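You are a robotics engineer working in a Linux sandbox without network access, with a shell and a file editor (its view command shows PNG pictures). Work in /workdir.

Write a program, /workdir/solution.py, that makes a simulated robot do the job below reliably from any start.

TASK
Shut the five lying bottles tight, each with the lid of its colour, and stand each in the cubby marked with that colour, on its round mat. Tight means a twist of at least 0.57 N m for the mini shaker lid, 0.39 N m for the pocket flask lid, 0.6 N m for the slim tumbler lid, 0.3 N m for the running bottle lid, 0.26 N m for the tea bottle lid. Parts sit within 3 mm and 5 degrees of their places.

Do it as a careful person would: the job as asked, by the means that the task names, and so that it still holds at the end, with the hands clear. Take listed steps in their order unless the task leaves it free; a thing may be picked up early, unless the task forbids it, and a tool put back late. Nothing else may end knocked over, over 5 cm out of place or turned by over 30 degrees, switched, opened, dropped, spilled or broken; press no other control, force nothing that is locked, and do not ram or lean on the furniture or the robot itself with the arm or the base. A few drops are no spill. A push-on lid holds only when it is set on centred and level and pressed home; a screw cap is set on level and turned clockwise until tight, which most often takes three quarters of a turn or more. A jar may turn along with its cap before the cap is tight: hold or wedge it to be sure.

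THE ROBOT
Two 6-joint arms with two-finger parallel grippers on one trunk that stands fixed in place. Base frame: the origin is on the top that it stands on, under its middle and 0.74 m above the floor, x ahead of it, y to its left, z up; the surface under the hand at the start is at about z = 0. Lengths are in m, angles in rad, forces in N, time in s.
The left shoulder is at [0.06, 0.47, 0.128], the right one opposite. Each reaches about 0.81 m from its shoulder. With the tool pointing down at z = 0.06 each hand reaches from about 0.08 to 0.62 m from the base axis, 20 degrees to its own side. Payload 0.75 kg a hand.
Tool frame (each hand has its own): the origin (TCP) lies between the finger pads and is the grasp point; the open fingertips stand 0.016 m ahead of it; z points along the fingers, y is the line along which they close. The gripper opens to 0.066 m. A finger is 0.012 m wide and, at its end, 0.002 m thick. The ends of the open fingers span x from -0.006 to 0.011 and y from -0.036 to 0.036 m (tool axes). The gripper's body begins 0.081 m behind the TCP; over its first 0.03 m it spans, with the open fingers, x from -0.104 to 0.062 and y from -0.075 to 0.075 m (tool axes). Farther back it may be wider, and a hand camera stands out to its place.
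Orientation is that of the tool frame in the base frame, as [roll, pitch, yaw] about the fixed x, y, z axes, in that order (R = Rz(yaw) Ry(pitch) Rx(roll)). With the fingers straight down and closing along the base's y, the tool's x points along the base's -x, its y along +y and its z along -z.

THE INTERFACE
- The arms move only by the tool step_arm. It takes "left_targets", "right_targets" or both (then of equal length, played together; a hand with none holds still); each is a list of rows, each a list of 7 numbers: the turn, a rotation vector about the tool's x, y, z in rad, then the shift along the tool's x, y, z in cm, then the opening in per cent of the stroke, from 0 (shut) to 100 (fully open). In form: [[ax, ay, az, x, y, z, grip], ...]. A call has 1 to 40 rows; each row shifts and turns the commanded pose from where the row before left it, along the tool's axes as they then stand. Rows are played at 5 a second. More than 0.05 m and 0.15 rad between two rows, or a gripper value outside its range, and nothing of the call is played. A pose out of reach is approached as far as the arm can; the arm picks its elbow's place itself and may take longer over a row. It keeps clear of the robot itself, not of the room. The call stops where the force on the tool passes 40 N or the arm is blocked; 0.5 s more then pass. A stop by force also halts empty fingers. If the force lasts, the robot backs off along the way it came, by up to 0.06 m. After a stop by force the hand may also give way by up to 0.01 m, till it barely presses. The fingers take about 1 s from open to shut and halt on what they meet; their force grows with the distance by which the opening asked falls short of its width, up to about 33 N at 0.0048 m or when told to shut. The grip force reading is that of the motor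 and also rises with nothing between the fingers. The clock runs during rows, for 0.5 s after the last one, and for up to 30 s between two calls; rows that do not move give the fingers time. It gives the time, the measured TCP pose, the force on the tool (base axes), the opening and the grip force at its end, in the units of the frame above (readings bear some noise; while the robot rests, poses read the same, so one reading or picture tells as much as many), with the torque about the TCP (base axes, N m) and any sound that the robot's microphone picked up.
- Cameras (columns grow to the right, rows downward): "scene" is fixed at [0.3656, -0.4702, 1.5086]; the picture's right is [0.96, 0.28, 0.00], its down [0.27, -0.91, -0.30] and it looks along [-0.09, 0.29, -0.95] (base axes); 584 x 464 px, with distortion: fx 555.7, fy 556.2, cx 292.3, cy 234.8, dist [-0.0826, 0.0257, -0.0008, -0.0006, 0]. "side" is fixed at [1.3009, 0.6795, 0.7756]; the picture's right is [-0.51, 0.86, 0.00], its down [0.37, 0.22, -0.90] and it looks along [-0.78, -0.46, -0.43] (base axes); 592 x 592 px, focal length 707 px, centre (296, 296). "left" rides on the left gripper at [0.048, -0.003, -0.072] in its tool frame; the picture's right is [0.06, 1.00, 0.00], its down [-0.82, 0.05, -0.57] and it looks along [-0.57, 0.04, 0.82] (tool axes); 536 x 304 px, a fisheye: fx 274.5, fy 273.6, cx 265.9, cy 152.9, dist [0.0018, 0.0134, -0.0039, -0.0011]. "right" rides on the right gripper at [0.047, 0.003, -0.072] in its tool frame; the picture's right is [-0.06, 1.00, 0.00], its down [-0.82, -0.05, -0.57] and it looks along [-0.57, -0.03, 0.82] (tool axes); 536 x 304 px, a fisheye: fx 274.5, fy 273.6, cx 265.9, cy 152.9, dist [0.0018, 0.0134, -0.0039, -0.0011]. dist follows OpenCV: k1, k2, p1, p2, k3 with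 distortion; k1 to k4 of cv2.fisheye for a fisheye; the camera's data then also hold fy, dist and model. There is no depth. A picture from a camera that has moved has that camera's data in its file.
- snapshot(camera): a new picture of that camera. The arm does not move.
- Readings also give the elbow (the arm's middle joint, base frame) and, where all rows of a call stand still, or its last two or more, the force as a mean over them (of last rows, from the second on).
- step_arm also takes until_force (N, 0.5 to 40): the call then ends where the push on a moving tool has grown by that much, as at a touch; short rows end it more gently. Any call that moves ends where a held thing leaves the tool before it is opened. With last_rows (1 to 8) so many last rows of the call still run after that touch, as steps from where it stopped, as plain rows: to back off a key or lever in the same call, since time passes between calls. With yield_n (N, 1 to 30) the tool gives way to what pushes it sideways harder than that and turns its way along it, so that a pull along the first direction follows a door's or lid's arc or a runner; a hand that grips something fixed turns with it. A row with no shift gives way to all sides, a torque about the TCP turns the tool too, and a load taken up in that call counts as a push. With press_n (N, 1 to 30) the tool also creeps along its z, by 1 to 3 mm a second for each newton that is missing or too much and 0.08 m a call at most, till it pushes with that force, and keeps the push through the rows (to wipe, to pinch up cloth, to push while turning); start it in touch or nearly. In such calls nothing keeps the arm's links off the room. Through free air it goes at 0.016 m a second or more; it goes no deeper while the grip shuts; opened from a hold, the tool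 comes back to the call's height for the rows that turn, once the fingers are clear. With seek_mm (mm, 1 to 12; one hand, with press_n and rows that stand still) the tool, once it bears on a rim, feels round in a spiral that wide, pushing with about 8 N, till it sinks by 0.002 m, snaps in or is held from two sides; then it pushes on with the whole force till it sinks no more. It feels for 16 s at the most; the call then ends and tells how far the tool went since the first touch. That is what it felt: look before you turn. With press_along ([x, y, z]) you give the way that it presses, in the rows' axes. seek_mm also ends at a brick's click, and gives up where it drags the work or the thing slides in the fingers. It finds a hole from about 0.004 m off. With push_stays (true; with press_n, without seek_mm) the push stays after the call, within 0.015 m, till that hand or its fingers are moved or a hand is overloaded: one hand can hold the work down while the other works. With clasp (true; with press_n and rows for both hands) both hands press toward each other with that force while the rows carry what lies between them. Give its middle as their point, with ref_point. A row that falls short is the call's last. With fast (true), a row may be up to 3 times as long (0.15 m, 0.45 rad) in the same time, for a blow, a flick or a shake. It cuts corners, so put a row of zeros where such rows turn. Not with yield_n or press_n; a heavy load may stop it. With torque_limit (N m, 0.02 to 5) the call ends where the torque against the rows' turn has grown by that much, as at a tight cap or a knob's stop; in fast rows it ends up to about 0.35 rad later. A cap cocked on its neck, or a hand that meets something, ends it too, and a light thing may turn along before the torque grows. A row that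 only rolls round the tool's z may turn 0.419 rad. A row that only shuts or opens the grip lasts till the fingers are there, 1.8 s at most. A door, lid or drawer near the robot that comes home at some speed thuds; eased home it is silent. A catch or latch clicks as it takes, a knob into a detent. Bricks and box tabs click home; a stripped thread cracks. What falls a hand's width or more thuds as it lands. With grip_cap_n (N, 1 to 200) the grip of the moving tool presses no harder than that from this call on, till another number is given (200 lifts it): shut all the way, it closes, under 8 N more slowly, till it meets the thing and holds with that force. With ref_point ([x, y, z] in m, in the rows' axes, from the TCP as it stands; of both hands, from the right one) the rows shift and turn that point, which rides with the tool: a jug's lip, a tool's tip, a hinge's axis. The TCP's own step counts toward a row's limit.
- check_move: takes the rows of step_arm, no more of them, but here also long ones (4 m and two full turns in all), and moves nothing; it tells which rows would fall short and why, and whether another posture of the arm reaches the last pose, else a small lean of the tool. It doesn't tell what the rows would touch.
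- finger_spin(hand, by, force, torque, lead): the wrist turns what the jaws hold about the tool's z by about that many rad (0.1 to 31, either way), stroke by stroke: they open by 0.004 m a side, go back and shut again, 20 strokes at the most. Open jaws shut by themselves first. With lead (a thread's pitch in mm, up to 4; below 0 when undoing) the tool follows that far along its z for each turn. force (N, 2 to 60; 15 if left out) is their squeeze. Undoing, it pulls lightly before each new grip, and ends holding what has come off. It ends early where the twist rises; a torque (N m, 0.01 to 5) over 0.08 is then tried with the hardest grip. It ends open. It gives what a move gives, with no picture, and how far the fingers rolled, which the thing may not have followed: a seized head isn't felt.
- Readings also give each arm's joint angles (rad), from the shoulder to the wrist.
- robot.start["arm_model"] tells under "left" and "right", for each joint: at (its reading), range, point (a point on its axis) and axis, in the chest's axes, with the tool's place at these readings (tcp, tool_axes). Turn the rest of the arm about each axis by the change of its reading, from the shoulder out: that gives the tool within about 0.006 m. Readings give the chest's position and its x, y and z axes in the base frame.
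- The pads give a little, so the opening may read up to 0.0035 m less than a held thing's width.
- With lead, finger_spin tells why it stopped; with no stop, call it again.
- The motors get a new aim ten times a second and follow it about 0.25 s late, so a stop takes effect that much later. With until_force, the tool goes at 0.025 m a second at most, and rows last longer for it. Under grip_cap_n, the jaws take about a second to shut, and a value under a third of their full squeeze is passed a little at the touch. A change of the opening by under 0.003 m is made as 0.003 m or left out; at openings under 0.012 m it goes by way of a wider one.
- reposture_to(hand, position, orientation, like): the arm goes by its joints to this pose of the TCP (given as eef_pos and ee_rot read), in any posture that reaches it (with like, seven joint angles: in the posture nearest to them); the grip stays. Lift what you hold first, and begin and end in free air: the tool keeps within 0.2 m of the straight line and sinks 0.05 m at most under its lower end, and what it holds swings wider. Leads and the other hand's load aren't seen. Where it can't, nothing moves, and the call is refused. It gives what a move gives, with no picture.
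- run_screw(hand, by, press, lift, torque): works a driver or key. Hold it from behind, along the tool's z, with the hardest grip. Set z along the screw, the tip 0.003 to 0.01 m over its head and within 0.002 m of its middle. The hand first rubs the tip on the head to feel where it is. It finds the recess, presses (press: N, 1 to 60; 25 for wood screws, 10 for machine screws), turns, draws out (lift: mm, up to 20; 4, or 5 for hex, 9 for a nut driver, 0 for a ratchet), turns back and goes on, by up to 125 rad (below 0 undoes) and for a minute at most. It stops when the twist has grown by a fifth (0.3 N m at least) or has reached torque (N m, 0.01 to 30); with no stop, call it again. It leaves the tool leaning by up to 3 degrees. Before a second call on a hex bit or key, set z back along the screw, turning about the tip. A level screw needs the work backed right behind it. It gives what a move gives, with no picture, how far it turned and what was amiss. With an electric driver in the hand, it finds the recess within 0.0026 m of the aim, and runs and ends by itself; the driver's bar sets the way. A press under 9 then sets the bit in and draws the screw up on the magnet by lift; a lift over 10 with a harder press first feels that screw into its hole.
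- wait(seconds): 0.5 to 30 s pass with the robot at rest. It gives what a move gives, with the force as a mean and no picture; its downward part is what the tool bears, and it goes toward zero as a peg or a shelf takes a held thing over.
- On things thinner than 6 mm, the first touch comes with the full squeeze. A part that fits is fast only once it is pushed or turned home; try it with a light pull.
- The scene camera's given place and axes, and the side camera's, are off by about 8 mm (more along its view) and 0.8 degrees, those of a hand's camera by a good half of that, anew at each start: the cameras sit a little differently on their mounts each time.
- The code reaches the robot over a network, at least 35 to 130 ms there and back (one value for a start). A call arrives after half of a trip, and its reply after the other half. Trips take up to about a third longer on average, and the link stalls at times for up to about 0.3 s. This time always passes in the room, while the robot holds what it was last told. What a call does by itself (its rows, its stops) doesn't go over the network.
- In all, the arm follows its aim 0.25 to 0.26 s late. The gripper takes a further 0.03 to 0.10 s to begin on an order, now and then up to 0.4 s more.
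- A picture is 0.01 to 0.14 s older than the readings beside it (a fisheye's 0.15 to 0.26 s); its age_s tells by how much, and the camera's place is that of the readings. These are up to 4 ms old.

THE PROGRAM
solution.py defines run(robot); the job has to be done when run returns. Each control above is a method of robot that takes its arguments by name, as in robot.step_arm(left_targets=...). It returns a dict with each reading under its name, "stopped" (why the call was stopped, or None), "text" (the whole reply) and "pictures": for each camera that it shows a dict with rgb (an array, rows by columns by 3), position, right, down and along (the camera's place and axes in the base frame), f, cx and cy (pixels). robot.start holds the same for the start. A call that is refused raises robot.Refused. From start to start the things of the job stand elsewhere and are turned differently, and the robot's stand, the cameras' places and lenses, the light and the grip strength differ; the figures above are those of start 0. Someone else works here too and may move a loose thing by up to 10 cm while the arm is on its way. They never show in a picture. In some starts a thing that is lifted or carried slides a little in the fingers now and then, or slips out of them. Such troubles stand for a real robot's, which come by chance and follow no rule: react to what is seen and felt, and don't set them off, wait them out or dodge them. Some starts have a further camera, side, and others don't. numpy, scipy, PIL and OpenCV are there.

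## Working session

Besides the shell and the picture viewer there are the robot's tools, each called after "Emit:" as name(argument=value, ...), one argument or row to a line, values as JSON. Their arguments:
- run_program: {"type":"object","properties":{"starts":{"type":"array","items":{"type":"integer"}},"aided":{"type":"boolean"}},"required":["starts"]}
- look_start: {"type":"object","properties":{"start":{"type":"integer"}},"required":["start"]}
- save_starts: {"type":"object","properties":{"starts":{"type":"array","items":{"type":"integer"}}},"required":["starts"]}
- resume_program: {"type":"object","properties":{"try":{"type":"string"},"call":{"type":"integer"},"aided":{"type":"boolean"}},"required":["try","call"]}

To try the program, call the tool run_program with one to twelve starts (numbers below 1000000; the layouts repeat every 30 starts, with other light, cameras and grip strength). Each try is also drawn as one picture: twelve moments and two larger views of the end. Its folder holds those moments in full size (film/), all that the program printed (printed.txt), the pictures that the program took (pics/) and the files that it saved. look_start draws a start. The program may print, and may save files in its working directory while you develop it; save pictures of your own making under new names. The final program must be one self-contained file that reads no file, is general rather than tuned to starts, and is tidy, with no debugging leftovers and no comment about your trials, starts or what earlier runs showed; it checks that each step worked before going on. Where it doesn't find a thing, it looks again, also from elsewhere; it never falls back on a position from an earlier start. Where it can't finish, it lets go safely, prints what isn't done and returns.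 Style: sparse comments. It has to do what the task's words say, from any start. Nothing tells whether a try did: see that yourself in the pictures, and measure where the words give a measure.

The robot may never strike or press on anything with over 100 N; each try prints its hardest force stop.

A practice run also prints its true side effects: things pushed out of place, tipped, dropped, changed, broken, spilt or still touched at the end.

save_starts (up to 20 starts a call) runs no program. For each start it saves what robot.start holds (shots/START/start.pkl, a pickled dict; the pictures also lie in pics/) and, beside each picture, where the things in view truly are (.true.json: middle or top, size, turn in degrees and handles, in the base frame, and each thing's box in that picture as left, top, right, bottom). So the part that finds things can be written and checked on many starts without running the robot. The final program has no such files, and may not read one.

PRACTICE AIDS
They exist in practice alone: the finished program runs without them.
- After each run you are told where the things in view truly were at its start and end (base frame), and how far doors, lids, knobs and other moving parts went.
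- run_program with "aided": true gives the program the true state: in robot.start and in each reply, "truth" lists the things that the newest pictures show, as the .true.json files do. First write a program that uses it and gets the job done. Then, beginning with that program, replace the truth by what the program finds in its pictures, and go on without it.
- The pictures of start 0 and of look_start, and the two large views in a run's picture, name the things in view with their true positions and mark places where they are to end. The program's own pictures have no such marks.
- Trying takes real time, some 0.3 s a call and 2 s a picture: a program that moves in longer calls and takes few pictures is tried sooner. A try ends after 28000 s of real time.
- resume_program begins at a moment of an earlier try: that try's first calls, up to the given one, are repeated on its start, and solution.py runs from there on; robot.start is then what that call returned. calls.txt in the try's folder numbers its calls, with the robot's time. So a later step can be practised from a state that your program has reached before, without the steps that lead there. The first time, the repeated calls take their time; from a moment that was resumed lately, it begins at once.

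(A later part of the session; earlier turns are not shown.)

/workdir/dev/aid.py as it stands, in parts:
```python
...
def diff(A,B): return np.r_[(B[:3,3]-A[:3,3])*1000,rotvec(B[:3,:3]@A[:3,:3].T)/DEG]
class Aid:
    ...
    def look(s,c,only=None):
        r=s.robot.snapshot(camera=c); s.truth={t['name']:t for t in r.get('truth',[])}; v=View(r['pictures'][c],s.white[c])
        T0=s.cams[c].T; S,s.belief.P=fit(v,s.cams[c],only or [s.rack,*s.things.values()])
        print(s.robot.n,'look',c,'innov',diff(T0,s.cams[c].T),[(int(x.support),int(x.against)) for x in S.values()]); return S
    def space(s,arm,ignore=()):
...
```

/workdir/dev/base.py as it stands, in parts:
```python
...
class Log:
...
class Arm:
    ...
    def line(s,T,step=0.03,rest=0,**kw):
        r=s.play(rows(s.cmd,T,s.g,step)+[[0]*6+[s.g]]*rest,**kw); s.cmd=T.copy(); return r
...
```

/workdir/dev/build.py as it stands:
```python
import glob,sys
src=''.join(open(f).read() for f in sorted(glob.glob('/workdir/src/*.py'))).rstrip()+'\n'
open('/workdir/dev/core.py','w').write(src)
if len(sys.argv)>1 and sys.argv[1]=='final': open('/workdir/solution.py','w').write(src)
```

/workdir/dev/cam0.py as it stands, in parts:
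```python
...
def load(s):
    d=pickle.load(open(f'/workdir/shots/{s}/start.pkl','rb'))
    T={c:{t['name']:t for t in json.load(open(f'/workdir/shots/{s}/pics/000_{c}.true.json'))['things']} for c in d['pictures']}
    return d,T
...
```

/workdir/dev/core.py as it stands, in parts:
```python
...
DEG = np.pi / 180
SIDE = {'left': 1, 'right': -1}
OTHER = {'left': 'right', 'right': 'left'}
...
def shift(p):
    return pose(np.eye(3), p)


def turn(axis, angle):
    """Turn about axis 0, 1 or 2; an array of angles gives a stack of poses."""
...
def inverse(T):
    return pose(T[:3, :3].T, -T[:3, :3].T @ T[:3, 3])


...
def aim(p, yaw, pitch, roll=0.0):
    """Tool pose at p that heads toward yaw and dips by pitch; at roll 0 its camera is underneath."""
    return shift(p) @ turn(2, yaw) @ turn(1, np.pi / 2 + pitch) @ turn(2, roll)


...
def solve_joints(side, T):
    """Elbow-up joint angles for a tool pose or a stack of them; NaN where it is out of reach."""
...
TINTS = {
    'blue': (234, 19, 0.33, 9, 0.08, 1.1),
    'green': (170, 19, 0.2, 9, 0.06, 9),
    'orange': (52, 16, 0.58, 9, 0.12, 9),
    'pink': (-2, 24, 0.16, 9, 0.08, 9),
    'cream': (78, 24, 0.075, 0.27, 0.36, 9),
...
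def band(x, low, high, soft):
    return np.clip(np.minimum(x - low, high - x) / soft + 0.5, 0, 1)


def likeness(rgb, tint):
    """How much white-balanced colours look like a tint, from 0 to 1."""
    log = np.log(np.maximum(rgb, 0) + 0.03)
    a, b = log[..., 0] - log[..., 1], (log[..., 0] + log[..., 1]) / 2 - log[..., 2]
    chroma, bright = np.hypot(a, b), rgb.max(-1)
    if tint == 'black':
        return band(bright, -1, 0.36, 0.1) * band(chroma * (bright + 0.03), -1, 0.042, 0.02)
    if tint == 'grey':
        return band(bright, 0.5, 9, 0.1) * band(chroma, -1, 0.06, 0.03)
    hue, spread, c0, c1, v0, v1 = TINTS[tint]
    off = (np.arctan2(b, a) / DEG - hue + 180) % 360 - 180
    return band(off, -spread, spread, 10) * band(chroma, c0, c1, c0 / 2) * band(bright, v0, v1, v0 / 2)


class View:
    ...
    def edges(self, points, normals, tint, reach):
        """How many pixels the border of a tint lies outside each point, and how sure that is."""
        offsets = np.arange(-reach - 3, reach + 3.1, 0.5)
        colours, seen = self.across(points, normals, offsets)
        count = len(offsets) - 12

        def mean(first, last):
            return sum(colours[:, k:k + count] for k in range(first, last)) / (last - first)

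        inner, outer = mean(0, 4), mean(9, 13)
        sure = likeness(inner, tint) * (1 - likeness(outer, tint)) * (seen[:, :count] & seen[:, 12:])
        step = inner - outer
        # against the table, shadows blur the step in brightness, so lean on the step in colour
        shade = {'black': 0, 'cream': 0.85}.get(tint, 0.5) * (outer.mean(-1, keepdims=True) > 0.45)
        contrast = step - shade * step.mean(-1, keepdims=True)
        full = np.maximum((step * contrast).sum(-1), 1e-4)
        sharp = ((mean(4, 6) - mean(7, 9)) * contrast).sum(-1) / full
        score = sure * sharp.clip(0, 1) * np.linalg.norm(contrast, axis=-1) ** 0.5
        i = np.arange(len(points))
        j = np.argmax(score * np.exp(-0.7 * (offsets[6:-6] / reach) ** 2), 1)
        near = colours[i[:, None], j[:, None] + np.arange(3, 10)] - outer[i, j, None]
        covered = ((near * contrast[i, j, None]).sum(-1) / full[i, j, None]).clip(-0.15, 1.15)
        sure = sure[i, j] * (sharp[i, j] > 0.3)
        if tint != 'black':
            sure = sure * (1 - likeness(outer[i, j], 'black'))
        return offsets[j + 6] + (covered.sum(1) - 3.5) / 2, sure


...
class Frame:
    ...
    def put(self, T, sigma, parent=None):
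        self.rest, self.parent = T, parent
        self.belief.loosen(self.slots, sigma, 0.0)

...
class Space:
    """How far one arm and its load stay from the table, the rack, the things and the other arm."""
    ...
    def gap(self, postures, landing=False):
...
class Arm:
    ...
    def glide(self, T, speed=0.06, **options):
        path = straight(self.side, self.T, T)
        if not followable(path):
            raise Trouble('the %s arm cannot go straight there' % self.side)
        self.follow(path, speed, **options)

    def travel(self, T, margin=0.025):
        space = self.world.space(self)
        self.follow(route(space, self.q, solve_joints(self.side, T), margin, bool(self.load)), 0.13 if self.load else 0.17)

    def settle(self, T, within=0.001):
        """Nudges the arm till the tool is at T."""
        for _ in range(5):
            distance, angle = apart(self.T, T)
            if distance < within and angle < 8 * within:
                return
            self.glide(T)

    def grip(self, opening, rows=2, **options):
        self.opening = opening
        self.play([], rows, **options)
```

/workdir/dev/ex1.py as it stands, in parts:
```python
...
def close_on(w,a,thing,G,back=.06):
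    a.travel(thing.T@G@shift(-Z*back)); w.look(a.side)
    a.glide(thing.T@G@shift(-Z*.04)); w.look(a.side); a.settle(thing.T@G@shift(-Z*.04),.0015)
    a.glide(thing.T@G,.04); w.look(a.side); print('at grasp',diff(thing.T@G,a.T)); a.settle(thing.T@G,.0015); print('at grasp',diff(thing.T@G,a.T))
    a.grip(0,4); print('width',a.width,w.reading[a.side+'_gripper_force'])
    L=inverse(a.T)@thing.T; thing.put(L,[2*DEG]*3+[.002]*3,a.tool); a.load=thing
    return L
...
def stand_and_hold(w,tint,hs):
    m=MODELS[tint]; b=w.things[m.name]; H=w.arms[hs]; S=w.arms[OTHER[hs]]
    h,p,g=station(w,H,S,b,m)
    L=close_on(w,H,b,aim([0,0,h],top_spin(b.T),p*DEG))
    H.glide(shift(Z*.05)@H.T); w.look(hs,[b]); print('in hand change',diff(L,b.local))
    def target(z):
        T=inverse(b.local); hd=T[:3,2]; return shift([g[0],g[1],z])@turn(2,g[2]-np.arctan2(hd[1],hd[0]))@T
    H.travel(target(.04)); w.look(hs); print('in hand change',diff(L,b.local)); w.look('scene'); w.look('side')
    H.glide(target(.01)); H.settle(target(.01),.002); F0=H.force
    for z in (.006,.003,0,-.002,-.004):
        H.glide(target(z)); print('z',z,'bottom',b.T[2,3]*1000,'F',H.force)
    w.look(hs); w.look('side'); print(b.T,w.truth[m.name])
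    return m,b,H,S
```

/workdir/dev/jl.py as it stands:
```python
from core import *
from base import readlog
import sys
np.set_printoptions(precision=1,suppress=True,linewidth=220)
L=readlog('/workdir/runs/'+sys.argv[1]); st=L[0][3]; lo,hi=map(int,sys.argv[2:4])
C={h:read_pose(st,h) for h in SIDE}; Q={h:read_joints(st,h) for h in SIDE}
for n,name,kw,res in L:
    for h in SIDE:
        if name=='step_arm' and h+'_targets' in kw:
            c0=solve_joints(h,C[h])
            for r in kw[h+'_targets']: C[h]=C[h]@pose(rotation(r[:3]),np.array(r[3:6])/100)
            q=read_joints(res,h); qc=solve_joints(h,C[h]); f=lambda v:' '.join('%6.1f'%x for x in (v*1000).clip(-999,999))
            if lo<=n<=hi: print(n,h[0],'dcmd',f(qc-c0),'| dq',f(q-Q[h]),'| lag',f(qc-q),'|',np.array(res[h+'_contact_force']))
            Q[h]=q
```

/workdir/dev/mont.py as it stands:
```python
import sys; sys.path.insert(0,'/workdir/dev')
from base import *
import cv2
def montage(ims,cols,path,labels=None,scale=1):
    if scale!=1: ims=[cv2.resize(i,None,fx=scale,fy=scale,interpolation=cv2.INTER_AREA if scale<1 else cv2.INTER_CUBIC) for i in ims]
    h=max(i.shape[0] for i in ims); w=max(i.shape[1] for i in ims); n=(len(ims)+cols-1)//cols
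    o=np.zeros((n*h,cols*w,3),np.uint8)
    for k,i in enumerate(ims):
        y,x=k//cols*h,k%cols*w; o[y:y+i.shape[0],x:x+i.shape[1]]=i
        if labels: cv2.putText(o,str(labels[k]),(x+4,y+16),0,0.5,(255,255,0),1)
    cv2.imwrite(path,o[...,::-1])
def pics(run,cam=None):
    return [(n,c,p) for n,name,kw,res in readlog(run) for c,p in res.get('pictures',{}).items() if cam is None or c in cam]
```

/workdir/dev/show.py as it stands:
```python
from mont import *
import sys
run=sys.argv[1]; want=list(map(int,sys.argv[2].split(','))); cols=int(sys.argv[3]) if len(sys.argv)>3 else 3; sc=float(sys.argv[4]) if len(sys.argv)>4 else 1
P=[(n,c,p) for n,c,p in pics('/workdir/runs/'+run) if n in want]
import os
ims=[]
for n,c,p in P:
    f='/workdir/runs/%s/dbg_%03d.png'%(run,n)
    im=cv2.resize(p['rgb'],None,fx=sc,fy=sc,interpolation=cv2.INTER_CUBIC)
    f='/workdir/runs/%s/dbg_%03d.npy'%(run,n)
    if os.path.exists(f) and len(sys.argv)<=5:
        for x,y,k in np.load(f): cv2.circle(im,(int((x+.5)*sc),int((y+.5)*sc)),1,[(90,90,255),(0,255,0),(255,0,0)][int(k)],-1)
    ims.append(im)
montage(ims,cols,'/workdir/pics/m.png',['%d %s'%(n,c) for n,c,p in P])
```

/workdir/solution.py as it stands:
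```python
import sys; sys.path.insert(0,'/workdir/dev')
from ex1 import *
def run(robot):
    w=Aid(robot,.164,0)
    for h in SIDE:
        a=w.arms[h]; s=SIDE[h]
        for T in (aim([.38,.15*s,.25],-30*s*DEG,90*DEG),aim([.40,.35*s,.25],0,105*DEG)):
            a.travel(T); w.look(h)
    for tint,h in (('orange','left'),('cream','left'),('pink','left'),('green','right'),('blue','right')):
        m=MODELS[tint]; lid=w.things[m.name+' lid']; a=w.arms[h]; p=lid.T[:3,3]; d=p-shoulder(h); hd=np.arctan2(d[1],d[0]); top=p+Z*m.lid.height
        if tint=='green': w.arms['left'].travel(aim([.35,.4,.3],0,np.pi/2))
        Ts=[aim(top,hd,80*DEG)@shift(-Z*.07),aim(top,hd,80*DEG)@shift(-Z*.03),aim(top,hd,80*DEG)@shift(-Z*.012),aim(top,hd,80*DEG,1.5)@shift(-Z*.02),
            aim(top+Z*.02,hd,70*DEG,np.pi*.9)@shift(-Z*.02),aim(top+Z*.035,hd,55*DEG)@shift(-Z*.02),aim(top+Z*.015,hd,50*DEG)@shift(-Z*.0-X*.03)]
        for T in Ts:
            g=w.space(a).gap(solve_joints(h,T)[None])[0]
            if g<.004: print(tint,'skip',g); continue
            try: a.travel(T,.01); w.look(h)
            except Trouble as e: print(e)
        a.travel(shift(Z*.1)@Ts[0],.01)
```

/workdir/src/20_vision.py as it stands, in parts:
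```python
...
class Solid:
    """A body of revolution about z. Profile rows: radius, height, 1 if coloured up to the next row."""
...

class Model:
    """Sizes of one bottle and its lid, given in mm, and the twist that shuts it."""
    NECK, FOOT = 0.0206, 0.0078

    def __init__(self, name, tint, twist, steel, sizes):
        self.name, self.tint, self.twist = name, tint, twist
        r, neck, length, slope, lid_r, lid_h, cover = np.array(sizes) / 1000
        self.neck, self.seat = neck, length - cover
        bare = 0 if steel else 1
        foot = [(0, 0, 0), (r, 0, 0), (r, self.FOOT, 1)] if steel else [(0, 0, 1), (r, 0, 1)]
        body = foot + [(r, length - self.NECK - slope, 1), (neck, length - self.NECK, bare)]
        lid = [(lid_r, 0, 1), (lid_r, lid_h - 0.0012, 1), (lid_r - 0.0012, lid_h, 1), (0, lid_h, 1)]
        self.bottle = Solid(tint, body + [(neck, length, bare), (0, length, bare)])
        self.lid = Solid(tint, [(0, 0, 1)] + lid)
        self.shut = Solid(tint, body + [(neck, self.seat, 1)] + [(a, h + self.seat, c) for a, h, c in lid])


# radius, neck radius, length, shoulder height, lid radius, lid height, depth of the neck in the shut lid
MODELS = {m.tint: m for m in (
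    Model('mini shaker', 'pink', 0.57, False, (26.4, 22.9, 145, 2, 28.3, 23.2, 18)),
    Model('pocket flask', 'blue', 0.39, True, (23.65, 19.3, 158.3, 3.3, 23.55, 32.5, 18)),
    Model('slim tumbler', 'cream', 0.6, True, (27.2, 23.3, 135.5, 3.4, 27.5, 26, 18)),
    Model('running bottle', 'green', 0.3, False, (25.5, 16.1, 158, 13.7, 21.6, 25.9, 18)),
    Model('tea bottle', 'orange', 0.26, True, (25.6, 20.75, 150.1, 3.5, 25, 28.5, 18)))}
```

View /workdir/pics/m.png

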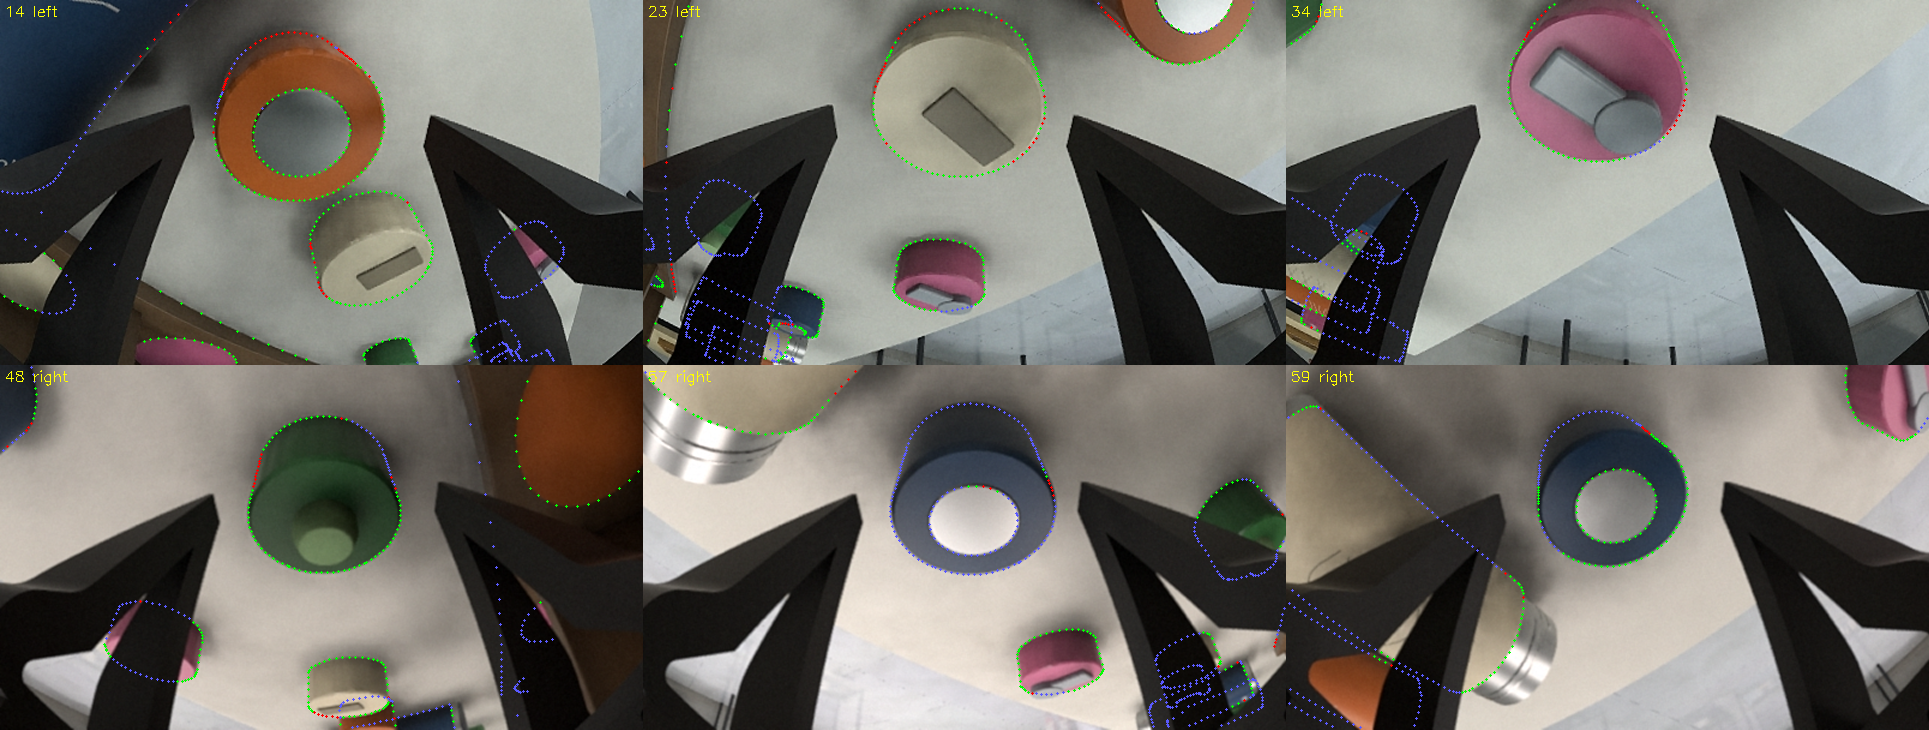

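```bash
cd /workdir/dev; python3 - <<'E'
import pickle,numpy as np
from core import *
rec=pickle.load(open('prof.pkl','rb'))
W=700; im=np.full((W,2*W,3),255,np.uint8); sc=250
for row in (0,1):
    c0=np.array([W//2+row*W-60,W//2+60])
    for r in (.1,.2,.4,.6,.8,1): cv2.circle(im,tuple(map(int,c0)),int(r*sc),(220,220,220),1)
    for t,(h,sp,*_) in TINTS.items():
        for a in (h-sp,h+sp): cv2.line(im,tuple(map(int,c0)),tuple(map(int,c0+1.1*sc*np.array([np.cos(a*DEG),-np.sin(a*DEG)]))),(200,200,200),1)
for t,bgr in dict(blue=(255,0,0),green=(0,160,0),orange=(0,120,255),pink=(255,0,255),cream=(0,190,190)).items():
    R=[r for r in rec if r[0]==t and r[2]]
    col=np.vstack([r[4] for r in R]); d=np.concatenate([r[3] for r in R]); sure=np.concatenate([r[7] for r in R]); seen=np.vstack([r[5] for r in R]).all(1)
    k=(d<.2)&seen; c=col[k,13:17].mean(1); o=col[k,24:28].mean(1); ok=np.linalg.norm(c-o,axis=1)>.08
    for x,row in ((c[ok],0),(o[ok],1)):
        l=np.log(x+.03); a=l[:,0]-l[:,1]; b=(l[:,0]+l[:,1])/2-l[:,2]
        for u,v in zip(a,b): cv2.circle(im,(int(W//2+row*W-60+u*sc),int(W//2+60-v*sc)),1,bgr,-1)
cv2.imwrite('/workdir/pics/m.png',im)
E
```

```text
(no output)
```

View /workdir/pics/m.png

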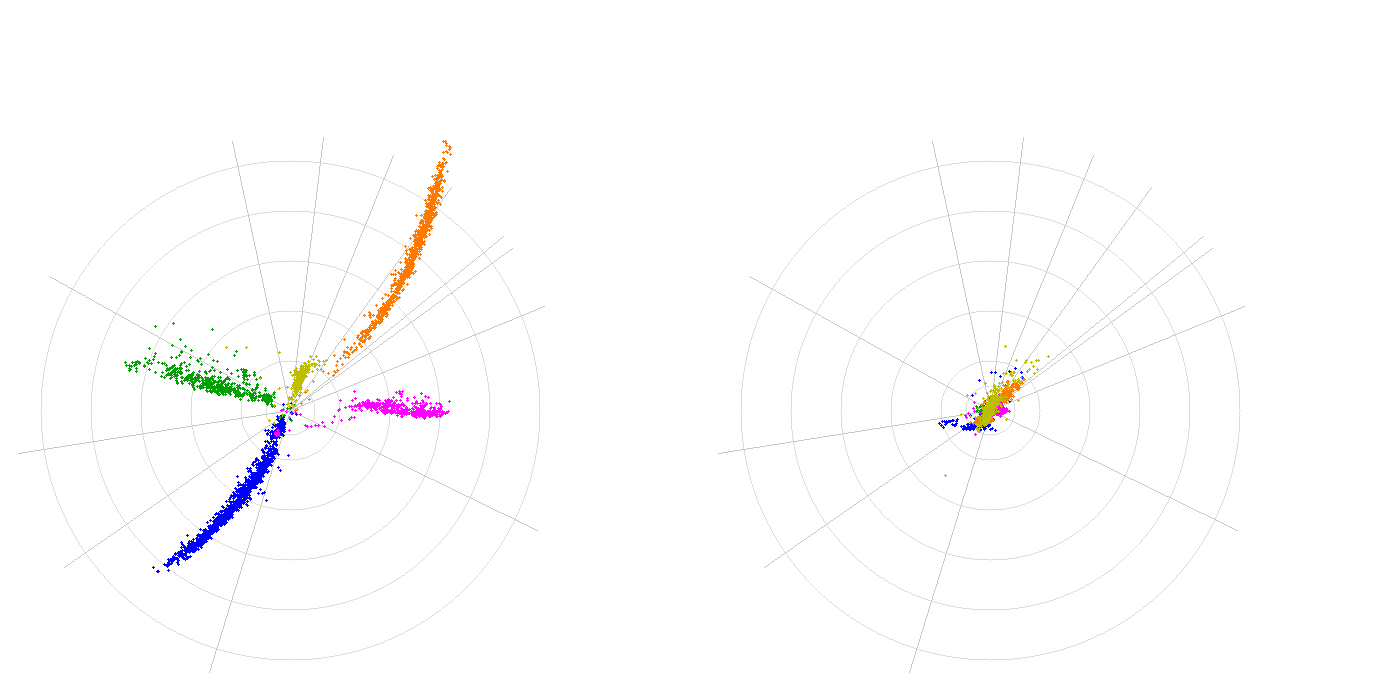

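```bash
cd /workdir; python3 - <<'E'
s=open('src/20_vision.py').read()
s=s.replace("'blue': (234, 19, 0.33, 9, 0.08, 1.1),","'blue': (241, 25, 0.28, 9, 0.08, 1.1),")
s=s.replace('''def likeness(rgb, tint):
    """How much white-balanced colours look like a tint, from 0 to 1."""
    log = np.log(np.maximum(rgb, 0) + 0.03)
    a, b = log[..., 0] - log[..., 1], (log[..., 0] + log[..., 1]) / 2 - log[..., 2]
    chroma, bright = np.hypot(a, b), rgb.max(-1)
''','''def colourfulness(rgb):
    """Hue and chroma as one complex number."""
    log = np.log(np.maximum(rgb, 0) + 0.03)
    return log[..., 0] - log[..., 1] + 1j * ((log[..., 0] + log[..., 1]) / 2 - log[..., 2])


def likeness(rgb, tint, faded=False):
    """How much white-balanced colours look like a tint, from 0 to 1; sheen fades a colour."""
    colour = colourfulness(rgb)
    chroma, bright = np.abs(colour), rgb.max(-1)
''')
s=s.replace('''    off = (np.arctan2(b, a) / DEG - hue + 180) % 360 - 180
''','''    off = (np.angle(colour) / DEG - hue + 180) % 360 - 180
    c0 = max(c0 / 2, 0.075) if faded else c0
''')
s=s.replace('''        sure = likeness(inner, tint) * (1 - likeness(outer, tint)) * (seen[:, :count] & seen[:, 12:])
''','''        sure = likeness(inner, tint, tint != 'wood') * (1 - likeness(outer, tint)) * (seen[:, :count] & seen[:, 12:])
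        if tint != 'black':
            sure *= band(np.abs(colourfulness(outer) / (colourfulness(inner) + 1e-6) - 1), 0.35, np.inf, 0.2)
''')
open('src/20_vision.py','w').write(s)
E
cp dev/core.py dev/core_old.py; python3 dev/build.py; cd dev; cat > est2.py <<'E'
import pickle,numpy as np,core,core_old
rec=pickle.load(open('prof.pkl','rb'))
def test(mod,tag):
  for far in (0,1):
    out=[]
    for t in ['blue','green','orange','pink','cream']:
        R=[r for r in rec if r[0]==t and r[2]]
        col=np.vstack([r[4] for r in R]); d=np.concatenate([r[3] for r in R]); seen=np.vstack([r[5] for r in R]); k=seen.all(1)&((d>.15)==far)
        class V(mod.View):
            def __init__(s): pass
            def across(s,p,n,o): return col[k][:,2:-2],seen[k][:,2:-2]
        miss,sure=V().edges(np.zeros((k.sum(),3)),None,t,6)
        out.append('%s %d good %.2f bad %.3f rms %.2f mean %.2f'%(t[:2],k.sum(),(sure*(abs(miss)<1)).mean(),(sure*(abs(miss)>1.5)).mean(),np.sqrt((sure*(abs(miss)<1.5)*miss**2).sum()/sure.sum()),(sure*(abs(miss)<1.5)*miss).sum()/sure.sum()))
    print(tag,far,' | '.join(out))
test(core_old,'old'); test(core,'new')
E
python3 est2.py
```

```text
old 0 bl 946 good 0.42 bad 0.069 rms 0.47 mean 0.14 | gr 300 good 0.62 bad 0.135 rms 0.26 mean 0.12 | or 878 good 0.61 bad 0.085 rms 0.44 mean -0.05 | pi 293 good 0.82 bad 0.028 rms 0.42 mean -0.14 | cr 543 good 0.71 bad 0.046 rms 0.53 mean 0.09
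old 1 bl 4608 good 0.60 bad 0.041 rms 0.30 mean 0.01 | gr 3003 good 0.64 bad 0.015 rms 0.31 mean 0.03 | or 3506 good 0.60 bad 0.039 rms 0.29 mean -0.03 | pi 4013 good 0.64 bad 0.025 rms 0.34 mean 0.02 | cr 4172 good 0.64 bad 0.028 rms 0.40 mean 0.09
new 0 bl 946 good 0.71 bad 0.047 rms 0.48 mean 0.16 | gr 300 good 0.73 bad 0.089 rms 0.32 mean 0.17 | or 878 good 0.72 bad 0.082 rms 0.48 mean -0.00 | pi 293 good 0.82 bad 0.033 rms 0.42 mean -0.14 | cr 543 good 0.71 bad 0.043 rms 0.54 mean 0.09
new 1 bl 4608 good 0.66 bad 0.024 rms 0.31 mean 0.04 | gr 3003 good 0.65 bad 0.012 rms 0.32 mean 0.04 | or 3506 good 0.67 bad 0.023 rms 0.31 mean 0.00 | pi 4013 good 0.65 bad 0.026 rms 0.35 mean 0.02 | cr 4172 good 0.64 bad 0.026 rms 0.40 mean 0.09
```

```bash
cd /workdir; python3 - <<'E'
s=open('src/20_vision.py').read()
i=s.index('class Model:')
s=s[:i]+'''class Model:
    """Sizes of one bottle and its lid, given in mm, and the twist that shuts it."""
    NECK, FOOT, BEVEL = 0.0206, 0.0078, 0.001

    def __init__(self, name, tint, twist, steel, bottle, lid):
        self.name, self.tint, self.twist = name, tint, twist
        r, neck, length, slope = np.array(bottle) / 1000
        lid_r, self.skirt, boss_r, boss_h, cover = np.array(lid) / 1000
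        self.neck, self.seat = neck, length - cover
        bare = 0 if steel else 1
        foot = [(0, 0, 0), (r, 0, 0), (r, self.FOOT, 1)] if steel else [(0, 0, 1), (r, 0, 1)]
        body = foot + [(r, length - self.NECK - slope, 1), (neck, length - self.NECK, bare)]
        boss = [(boss_r, self.skirt, bare), (boss_r, self.skirt + boss_h, bare)] if boss_r else []
        lid = [(lid_r, 0, 1), (lid_r, self.skirt - self.BEVEL, 1), (lid_r - self.BEVEL, self.skirt, 1),
               *boss, (0, self.skirt + boss_h, 1)]
        self.bottle = Solid(tint, body + [(neck, length, bare), (0, length, bare)])
        self.lid = Solid(tint, [(0, 0, 1)] + lid)
        self.shut = Solid(tint, body + [(neck, self.seat, 1)] + [(a, h + self.seat, c) for a, h, c in lid])


# bottle: radius, neck radius, length, shoulder height
# lid: radius, height, radius and height of the boss on its top, depth of the neck in it when shut
MODELS = {m.tint: m for m in (
    Model('mini shaker', 'pink', 0.57, False, (26.4, 22.9, 145, 2), (28.2, 23.3, 0, 0, 18)),
    Model('pocket flask', 'blue', 0.39, True, (23.65, 19.3, 158.3, 3.3), (23.6, 31.6, 12.45, 0.9, 18)),
    Model('slim tumbler', 'cream', 0.6, True, (27.2, 23.3, 135.5, 3.4), (27.4, 25.5, 0, 0, 18)),
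    Model('running bottle', 'green', 0.3, False, (25.5, 16.1, 158, 13.7), (21.6, 25.7, 7.5, 9, 18)),
    Model('tea bottle', 'orange', 0.26, True, (25.6, 20.75, 150.1, 3.5), (25.05, 27.8, 14, 0.7, 18)))}


'''
open('src/20_vision.py','w').write(s)
s=open('dev/aid.py').read()
s+='''    def save(s):
        r=s.robot; s.robot=None; pickle.dump(s,open('w_%03d.pkl'%r.n,'wb')); s.robot=r; print('saved',r.n)
    def tr(s,*names):
        r=s.robot.snapshot(camera='side'); s.truth={t['name']:t for t in r.get('truth',[])}
        return [(t['centre'],t['yaw'],t['tilt'],t['foot_top_z'],{k:v for k,v in t.items() if k not in ('name','centre','yaw','tilt','foot_top_z','size','box')}) for n in names for t in [s.truth.get(n)] if t]
def resume(robot,run,n):
    w=pickle.load(open('/workdir/runs/%s/w_%03d.pkl'%(run,n),'rb')); w.robot=Log(robot); w.robot.n=n; return w
'''
s=s.replace("""[(int(x.support),int(x.against)) for x in S.values()]); return S""","""' '.join('%s%s:%d/%d'%(getattr(t.shape,'tint','rack')[:2],'L'*(getattr(t.shape,'height',1)<.05),x.support,x.against) for t,x in S.items() if x.support+x.against>8))
        if S: np.save('dbg_%03d.npy'%s.robot.n,np.vstack([np.c_[x.pixels,np.where(x.sure<.3,0,1+(np.abs(x.miss)>1))] for x in S.values()]))
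        return S""")
open('dev/aid.py','w').write(s)
E
python3 dev/build.py
cat > dev/ex2.py <<'E'
from aid import *
def grid(*axes): return np.stack(np.meshgrid(*axes,indexing='ij'),-1).reshape(-1,len(axes)).T
def upright(x,y,heading,z=0):
    T=turn(2,heading); T[...,0,3],T[...,1,3],T[...,2,3]=x,y,z; return T
def top_spin(T):
    up=T[:3,:3].T@Z; return np.arctan2(-up[1],-up[0])
DOWN=aim([0,0,0],0,np.pi/2)
def close_on(w,a,thing,G,back=.06):
    a.travel(thing.T@G@shift(-Z*back),.015); w.look(a.side)
    a.glide(thing.T@G@shift(-Z*.035)); w.look(a.side); a.settle(thing.T@G@shift(-Z*.035),.0015)
    a.glide(thing.T@G,.04); w.look(a.side); a.settle(thing.T@G,.001); print('at grasp',diff(thing.T@G,a.T))
    a.grip(0,4); print('width',a.width,w.reading[a.side+'_gripper_force'])
    L=inverse(a.T)@thing.T; thing.put(L,[.7*DEG]*3+[.0015]*3,a.tool); a.load=thing
    return L
def station(w,H,S,b,lid,m):
    s=SIDE[S.side]; others=[(t.T,t.shape) for t in w.things.values() if t not in (b,lid)]; best=[]
    x,y,hd=grid(np.arange(.31,.43,.01),np.arange(-.02,.13,.01)*s,np.arange(70,151,10)*s*DEG)
    sp=Space(S.side,.066,w.rack,others)
    xs,ys=x[::9],y[::9]
    qs=solve_joints(S.side,np.array([upright(xs,ys,a*DEG+0*xs,z)@DOWN for a in (-90,-45,0,45,90) for z in (m.seat+m.skirt,m.bottle.height+m.skirt+.012)]))
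    gs=np.repeat(np.where(qs[...,2]>.6,sp.gap(qs),-1).min(0),9)
    for p in (3,10):
        G=aim([0,0,m.bottle.height-.055],0,p*DEG); sp=Space(H.side,.066,w.rack,others,None,(inverse(G),b.shape))
        q=solve_joints(H.side,upright(x,y,hd)@G); gh=np.where((q[:,2]>.6)&(q[:,4]>.4),sp.gap(q,True),-1)
        sc=np.minimum(gs,gh); k=sc.argmax(); best.append((sc[k],p,(x[k],y[k],hd[k]),gs[k],gh[k],q[k]))
    best.sort(key=lambda r:-r[0]); print(best); return best[0][1:3]
def prepare(w,tint,hs):
    m=MODELS[tint]; b=w.things[m.name]; lid=w.things[m.name+' lid']; H=w.arms[hs]; S=w.arms[OTHER[hs]]; s=SIDE[S.side]
    p,g=station(w,H,S,b,lid,m)
    Ll=close_on(w,S,lid,shift(Z*(m.skirt-.002))@turn(2,-30*s*DEG-np.arctan2(lid.T[1,0],lid.T[0,0]))@DOWN,.05)
    S.glide(shift(Z*.04)@S.T); w.look(S.side,[lid]); print('lid in hand',diff(Ll,lid.local),w.tr(m.name+' lid'))
    S.travel(upright(.38,.25*s,0,.2)@DOWN,.015)
    L=close_on(w,H,b,aim([0,0,m.bottle.height-.055],top_spin(b.T),p*DEG))
    H.glide(shift(Z*.05)@H.T); w.look(hs,[b]); print('in hand change',diff(L,b.local))
    def target(z):
        T=inverse(b.local); hd=T[:3,2]; return shift([g[0],g[1],z])@turn(2,g[2]-np.arctan2(hd[1],hd[0]))@T
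    H.travel(target(.04),.012); w.look(hs); print('in hand change',diff(L,b.local))
    H.glide(target(.008)); H.settle(target(.008),.002)
    for z in (.003,0,-.002,-.004):
        H.glide(target(z)); print('z',z,'bottom',b.T[2,3]*1000,'F',H.force)
    w.look(hs); print(b.T[:3,3],b.T[:3,2],w.tr(m.name))
    def over(z,a,off=(0,0)):
        T=inverse(lid.local); x=T[:3,0]; return shift([b.T[0,3]+off[0],b.T[1,3]+off[1],0]+b.T[:3,2]*b.shape.height+Z*z)@turn(2,a+np.pi-np.arctan2(x[1],x[0]))@T
    a=g[2]-s*np.pi/2
    S.travel(over(.015,a,.035*np.array([np.cos(a),np.sin(a)])*0+[0,.04*s]),.008); w.look(S.side); w.look(H.side)
    S.glide(over(.008,a)); w.look(S.side); w.look(H.side); S.settle(over(.006,a)); w.look(S.side); w.look(H.side)
    print('lid vs neck',diff(b.T@shift(Z*b.shape.height),lid.T),w.tr(m.name,m.name+' lid')); w.save()
    return m,b,lid,H,S
def calib(w):
    for h in SIDE:
        a=w.arms[h]; s=SIDE[h]
        for T in (aim([.38,.15*s,.25],-30*s*DEG,90*DEG),aim([.40,.35*s,.25],0,105*DEG)):
            a.travel(T); w.look(h)
def lower(w,m,b,lid,H,S,zs):
    T0=S.T; z0=(inverse(b.T)@lid.T)[2,3]-b.shape.height
    for z in zs:
        S.glide(shift(Z*(z-z0))@T0); r=diff(b.T@shift(Z*b.shape.height),lid.T); print('z',z,'rim',r[:5],'F',S.force,H.force,w.tr(m.name+' lid'))
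        if r[2]/1000-z>.005: break
E
cat > solution.py <<'E'
import sys; sys.path.insert(0,'/workdir/dev')
from ex2 import *
def run(robot):
    w=Aid(robot,.214,.05); calib(w)
    m,b,lid,H,S=prepare(w,'pink','right')
    lower(w,m,b,lid,H,S,np.arange(.002,-.025,-.003)); w.look(S.side); w.look(H.side); w.save()
E
```

```text
(no output)
```

Emit:
run_program(
  starts=[0],
  aided=true,
)

```text
start 0: the program crashed; ended at 5 s after 2 calls; force stops 0; side effects: none; picture: runs/012_start0/film.png
truly, at the start (base frame, m): mini shaker middle [0.358, -0.395, 0.028], turned 95.0 degrees; pocket flask middle [0.397, 0.337, 0.024], turned 95.0 degrees; slim tumbler middle [0.408, -0.161, 0.027], turned 103.0 degrees; running bottle middle [0.332, 0.479, 0.027], turned 101.0 degrees; tea bottle middle [0.372, -0.262, 0.026], turned 93.0 degrees; mini shaker lid middle [0.35, 0.063, 0.015], turned 98.0 degrees; pocket flask lid middle [0.422, -0.07, 0.016], turned 97.0 degrees; slim tumbler lid middle [0.328, 0.161, 0.014], turned 100.0 degrees; running bottle lid middle [0.451, 0.048, 0.018], turned 98.0 degrees; tea bottle lid middle [0.384, 0.258, 0.014], turned 94.0 degrees
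truly, at the end (base frame, m): mini shaker middle [0.358, -0.395, 0.028], turned 95.0 degrees; pocket flask middle [0.397, 0.337, 0.024], turned 95.0 degrees; slim tumbler middle [0.408, -0.161, 0.027], turned 103.0 degrees; running bottle middle [0.332, 0.479, 0.027], turned 101.0 degrees; tea bottle middle [0.372, -0.262, 0.026], turned 93.0 degrees; mini shaker lid middle [0.35, 0.063, 0.015], turned 98.0 degrees; pocket flask lid middle [0.422, -0.07, 0.016], turned 97.0 degrees; slim tumbler lid middle [0.328, 0.161, 0.014], turned 100.0 degrees; running bottle lid middle [0.451, 0.048, 0.018], turned 98.0 degrees; tea bottle lid middle [0.384, 0.258, 0.014], turned 94.0 degrees
Traceback (most recent call last):
  File "solution.py", line 4, in run
    w=Aid(robot,.214,.05); calib(w)
                           ~~~~~^^^
  File "/workdir/dev/ex2.py", line 53, in calib
    a.travel(T); w.look(h)
                 ~~~~~~^^^
  File "/workdir/dev/aid.py", line 28, in look
    print(s.robot.n,'look',c,'innov',diff(T0,s.cams[c].T),' '.join('%s%s:%d/%d'%(getattr(t.shape,'tint','rack')[:2],'L'*(getattr(t.shape,'height',1)<.05),x.support,x.against) for t,x in S.items() if x.support+x.against>8))
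                                                          ~~~~~~~~^^^^^^^^^^^^^^^^^^^^^^^^^^^^^^^^^^^^^^^^^^^^^^^^^^^^^^^^^^^^^^^^^^^^^^^^^^^^^^^^^^^^^^^^^^^^^^^^^^^^^^^^^^^^^^^^^^^^^^^^^^^^^^^^^^^^^^^^^^^^^^^^^^^^^^^^^^^
  File "/workdir/dev/aid.py", line 28, in <genexpr>
    print(s.robot.n,'look',c,'innov',diff(T0,s.cams[c].T),' '.join('%s%s:%d/%d'%(getattr(t.shape,'tint','rack')[:2],'L'*(getattr(t.shape,'height',1)<.05),x.support,x.against) for t,x in S.items() if x.support+x.against>8))
                                                                                                                    ~~~^^~~~~~~~~~~~~~~~~~~~~~~~~~~~~~~~~
TypeError: can't multiply sequence by non-int of type 'numpy.bool'
```

```bash
cd /workdir; sed -i "s/'L'\*(getattr/'L'*int(getattr/" dev/aid.py
```

```text
(no output)
```

Emit:
run_program(
  starts=[0],
  aided=true,
)

```text
start 0: the program ran to its end; ended at 85 s after 72 calls; force stops 0; side effects: bottle shaker is still touched; bottle shaker/cap is still touched; picture: runs/013_start0/film.png
truly, at the start (base frame, m): mini shaker middle [0.358, -0.395, 0.028], turned 95.0 degrees; pocket flask middle [0.397, 0.337, 0.024], turned 95.0 degrees; slim tumbler middle [0.408, -0.161, 0.027], turned 103.0 degrees; running bottle middle [0.332, 0.479, 0.027], turned 101.0 degrees; tea bottle middle [0.372, -0.262, 0.026], turned 93.0 degrees; mini shaker lid middle [0.35, 0.063, 0.015], turned 98.0 degrees; pocket flask lid middle [0.422, -0.07, 0.016], turned 97.0 degrees; slim tumbler lid middle [0.328, 0.161, 0.014], turned 100.0 degrees; running bottle lid middle [0.451, 0.048, 0.018], turned 98.0 degrees; tea bottle lid middle [0.384, 0.258, 0.014], turned 94.0 degrees
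truly, at the end (base frame, m): mini shaker middle [0.35, 0.034, 0.073], turned -160.0 degrees; pocket flask middle [0.397, 0.337, 0.024], turned 95.0 degrees; slim tumbler middle [0.408, -0.161, 0.027], turned 103.0 degrees; running bottle middle [0.332, 0.479, 0.027], turned 101.0 degrees; tea bottle middle [0.372, -0.262, 0.026], turned 93.0 degrees; mini shaker lid middle [0.352, 0.032, 0.16], turned 148.0 degrees; pocket flask lid middle [0.422, -0.07, 0.016], turned 97.0 degrees; slim tumbler lid middle [0.328, 0.161, 0.014], turned 100.0 degrees; running bottle lid middle [0.451, 0.048, 0.018], turned 98.0 degrees; tea bottle lid middle [0.384, 0.258, 0.014], turned 94.0 degrees
ght innov [ 1.05 -0.55  0.15 -0.11  0.06  0.22] pi:88/2 or:27/0
29 look right innov [-0.26  0.01 -0.3   0.05 -0.02  0.1 ] pi:92/7
31 look right innov [-0.74 -0.25 -0.77 -0.   -0.22  0.08] pi:82/6 or:9/0
at grasp [ 0.45  0.08 -0.24 -0.03 -0.02 -0.01]
width 0.053 33.0
38 look right innov [-0. -0.  0. -0.  0.  0.] pi:59/17
in hand change [-0.6   0.63  0.38 -0.03  0.1   0.19]
40 look right innov [-1.9   1.86  2.59  0.18 -0.17  0.32] pi:27/29 bl:14/0
in hand change [-0.05  0.62  0.03 -0.04  0.18  0.21]
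z 0.003 bottom 1.760328772708153 F [-2.5 -1.8  2.7]
z 0 bottom 0.40762237653328703 F [-4.2 -3.1  5.2]
z -0.002 bottom 0.34738556847516144 F [-2.7 -2.8  5.6]
z -0.004 bottom 0.3546881884087666 F [-4.8 -4.8  7.1]
47 look right innov [-0.55  1.03  0.35  0.17 -0.02 -0.01] pi:32/15 bl:26/0 grL:10/0 orL:9/3
[0.35 0.03 0.  ] [ 0.   -0.02  1.  ] [([0.35, 0.033, 0.073], -160.0, 1, [0.0, 0.146], {})]
50 look left innov [-0.03 -0.33  0.37 -0.05 -0.07  0.05] ra:29/0 pi:25/9 bl:22/0 gr:11/0 piL:58/9 blL:14/0 crL:34/0 orL:10/1
51 look right innov [ 0.02  0.03 -0.01  0.05 -0.   -0.02] pi:20/26 bl:28/1 piL:13/5 grL:12/0 orL:10/1
53 look left innov [ 0.15 -0.05  0.31 -0.02 -0.01  0.02] ra:44/0 pi:18/38 bl:31/0 cr:10/0 piL:56/11 crL:32/1
54 look right innov [ 0.05  0.03 -0.14 -0.01  0.04 -0.01] pi:11/27 bl:28/0 piL:18/0 grL:12/0 orL:10/2
60 look left innov [ 1.28  0.37  0.26 -0.09 -0.13  0.07] ra:43/0 pi:17/38 bl:30/0 piL:50/9 crL:32/1
61 look right innov [ 0.06  0.03  0.07  0.02  0.01 -0.01] pi:15/23 bl:25/0 piL:18/0 grL:12/0 orL:10/3
lid vs neck [  2.61  -0.74   5.33  -0.67   0.21 -60.04] [([0.35, 0.034, 0.073], -160.0, 1, [0.0, 0.146], {}), ([0.353, 0.031, 0.166], 148.0, 1, [0.151, 0.181], {})]
saved 62
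z 0.002 rim [ 3.55 -1.21  1.34 -0.62 -0.11] F [  9.9 -16.6   4.6] [-2.6 -1.8  6.8] [([0.354, 0.031, 0.163], 148.0, 1, [0.148, 0.178], {})]
z -0.001 rim [ 3.21 -1.43 -1.35 -0.8  -0.18] F [ 10.  -16.3   3.3] [-1.9 -1.3  7.1] [([0.353, 0.031, 0.161], 148.0, 1, [0.145, 0.176], {})]
z -0.004 rim [ 2.25 -0.52 -2.   -0.87  0.03] F [  7.8 -11.8  10.8] [-1.5 -0.9  6.6] [([0.352, 0.032, 0.16], 148.0, 1, [0.145, 0.175], {})]
z -0.007000000000000001 rim [ 2.09 -0.38 -1.91 -0.95 -0.12] F [ 6.1 -8.3 14.4] [-2.2 -1.2  7.6] [([0.352, 0.032, 0.16], 148.0, 1, [0.145, 0.175], {})]
71 look left innov [-0.16 -0.09  1.38 -0.17 -0.13 -0.01] ra:42/0 pi:20/43 bl:30/0 piL:50/12 blL:8/0 crL:33/0
72 look right innov [ 0.1   0.04  0.1   0.03  0.01 -0.01] pi:12/20 bl:28/0 piL:19/5 grL:12/0 orL:10/3
saved 72
```

```bash
cd /workdir; cut -c1-260 runs/013_start0/printed.txt
```

```text
2 look left innov [-2.24  0.76  2.77 -0.26 -0.11 -0.27] ra:47/0 bl:25/0 cr:8/0 or:9/0 piL:30/1 grL:29/0 orL:21/0
4 look left innov [ 1.75  2.18  0.98 -0.07 -0.12  0.37] bl:72/0 gr:48/0 piL:29/0 blL:34/0 crL:25/0 grL:31/0 orL:54/3
6 look right innov [ 0.48 -1.78  0.48 -0.18 -0.11 -0.36] ra:64/0 pi:14/0 cr:56/0 or:27/0 piL:30/0 blL:56/0 crL:29/0 grL:11/0
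8 look right innov [ 0.99 -0.47 -0.88  0.11  0.03 -0.12] pi:58/0 cr:43/1 or:48/1 piL:18/0 blL:60/0 grL:30/0
[(np.float64(0.016554607375689465), 10, (np.float64(0.35000000000000003), np.float64(0.030000000000000002), np.float64(1.9198621771937625)), np.float64(0.024227570851859326), np.float64(0.016554607375689465), array([ 0.72,  0.72,  1.53,  1.67,  1.17, -2.24])),
10 look left innov [-1.46 -0.39  1.76 -0.21 -0.05 -0.3 ] ra:10/10 piL:72/1 blL:49/0 crL:22/0 grL:49/0 orL:12/0
12 look left innov [-0.13  0.18 -0.1   0.05  0.05 -0.08] ra:7/6 piL:76/1 blL:48/0 crL:25/0 grL:52/0
17 look left innov [-0.19 -0.51  0.54 -0.09  0.04 -0.09] piL:72/8 blL:19/0 crL:28/0 grL:54/0
at grasp [-0.36  0.86  0.04  0.18  0.13  0.29]
width 0.0558 33.2
23 look left innov [-0.  0. -0.  0. -0. -0.] piL:88/1
lid in hand [-0.64 -0.53  0.48 -0.04  0.3  -0.  ] [([0.349, 0.062, 0.053], 98.0, 0, [0.038, 0.068], {})]
27 look right innov [ 1.05 -0.55  0.15 -0.11  0.06  0.22] pi:88/2 or:27/0
29 look right innov [-0.26  0.01 -0.3   0.05 -0.02  0.1 ] pi:92/7
31 look right innov [-0.74 -0.25 -0.77 -0.   -0.22  0.08] pi:82/6 or:9/0
at grasp [ 0.45  0.08 -0.24 -0.03 -0.02 -0.01]
width 0.053 33.0
38 look right innov [-0. -0.  0. -0.  0.  0.] pi:59/17
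in hand change [-0.6   0.63  0.38 -0.03  0.1   0.19]
40 look right innov [-1.9   1.86  2.59  0.18 -0.17  0.32] pi:27/29 bl:14/0
in hand change [-0.05  0.62  0.03 -0.04  0.18  0.21]
z 0.003 bottom 1.760328772708153 F [-2.5 -1.8  2.7]
z 0 bottom 0.40762237653328703 F [-4.2 -3.1  5.2]
z -0.002 bottom 0.34738556847516144 F [-2.7 -2.8  5.6]
z -0.004 bottom 0.3546881884087666 F [-4.8 -4.8  7.1]
47 look right innov [-0.55  1.03  0.35  0.17 -0.02 -0.01] pi:32/15 bl:26/0 grL:10/0 orL:9/3
[0.35 0.03 0.  ] [ 0.   -0.02  1.  ] [([0.35, 0.033, 0.073], -160.0, 1, [0.0, 0.146], {})]
50 look left innov [-0.03 -0.33  0.37 -0.05 -0.07  0.05] ra:29/0 pi:25/9 bl:22/0 gr:11/0 piL:58/9 blL:14/0 crL:34/0 orL:10/1
51 look right innov [ 0.02  0.03 -0.01  0.05 -0.   -0.02] pi:20/26 bl:28/1 piL:13/5 grL:12/0 orL:10/1
53 look left innov [ 0.15 -0.05  0.31 -0.02 -0.01  0.02] ra:44/0 pi:18/38 bl:31/0 cr:10/0 piL:56/11 crL:32/1
54 look right innov [ 0.05  0.03 -0.14 -0.01  0.04 -0.01] pi:11/27 bl:28/0 piL:18/0 grL:12/0 orL:10/2
60 look left innov [ 1.28  0.37  0.26 -0.09 -0.13  0.07] ra:43/0 pi:17/38 bl:30/0 piL:50/9 crL:32/1
61 look right innov [ 0.06  0.03  0.07  0.02  0.01 -0.01] pi:15/23 bl:25/0 piL:18/0 grL:12/0 orL:10/3
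lid vs neck [  2.61  -0.74   5.33  -0.67   0.21 -60.04] [([0.35, 0.034, 0.073], -160.0, 1, [0.0, 0.146], {}), ([0.353, 0.031, 0.166], 148.0, 1, [0.151, 0.181], {})]
saved 62
z 0.002 rim [ 3.55 -1.21  1.34 -0.62 -0.11] F [  9.9 -16.6   4.6] [-2.6 -1.8  6.8] [([0.354, 0.031, 0.163], 148.0, 1, [0.148, 0.178], {})]
z -0.001 rim [ 3.21 -1.43 -1.35 -0.8  -0.18] F [ 10.  -16.3   3.3] [-1.9 -1.3  7.1] [([0.353, 0.031, 0.161], 148.0, 1, [0.145, 0.176], {})]
z -0.004 rim [ 2.25 -0.52 -2.   -0.87  0.03] F [  7.8 -11.8  10.8] [-1.5 -0.9  6.6] [([0.352, 0.032, 0.16], 148.0, 1, [0.145, 0.175], {})]
z -0.007000000000000001 rim [ 2.09 -0.38 -1.91 -0.95 -0.12] F [ 6.1 -8.3 14.4] [-2.2 -1.2  7.6] [([0.352, 0.032, 0.16], 148.0, 1, [0.145, 0.175], {})]
71 look left innov [-0.16 -0.09  1.38 -0.17 -0.13 -0.01] ra:42/0 pi:20/43 bl:30/0 piL:50/12 blL:8/0 crL:33/0
72 look right innov [ 0.1   0.04  0.1   0.03  0.01 -0.01] pi:12/20 bl:28/0 piL:19/5 grL:12/0 orL:10/3
saved 72
```

```bash
cd /workdir/dev; python3 show.py 013_start0 40,50,53,61,71,72 3 1.2; python3 jl.py 013_start0 52 62
```

```text
52 l dcmd   50.5  157.5 -253.2    1.3   87.2   55.3 | dq   55.1  165.1 -265.1   -0.9   93.6   60.7 | lag    2.3  -16.8   10.3   17.6  -14.2    7.6 | [-8.5 15.2 -5.3]
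55 l dcmd   -8.8  -31.9   35.8    1.4  -24.2   -8.7 | dq   -0.2  -12.0   33.6    5.5  -31.0    1.1 | lag   -6.4  -36.7   12.6   13.5   -7.3   -2.2 | [ 10.6 -16.2   3.6]
56 l dcmd   -4.6   -4.8    1.2   -5.8    5.2   -6.6 | dq   -3.4   -9.3    9.4   -5.5   -0.1   -3.7 | lag   -7.6  -32.2    4.3   13.3   -2.0   -5.0 | [  8.9 -16.9   3.8]
57 l dcmd   -1.7   24.2  -10.9    1.7    5.4   -3.4 | dq   -2.0    2.1   -4.6    2.5   11.5   -2.5 | lag   -7.3  -10.1   -2.0   12.5   -8.1   -6.0 | [-9.6 13.6 -5.7]
58 l dcmd   -0.5    2.7   -4.1   -2.4   -3.8   -1.3 | dq   -1.2    9.5  -17.3   -0.5    6.6   -1.1 | lag   -6.6  -16.8   11.2   10.6  -18.4   -6.2 | [-9.3 13.4 -5.1]
59 l dcmd    2.5  -23.0   14.4   -0.8  -11.0   -0.5 | dq   -0.3   -0.2    6.6   -2.3  -12.6   -0.2 | lag   -3.8  -39.7   19.0   12.0  -16.8   -6.5 | [ 3.5 -6.5 -0.1]
```

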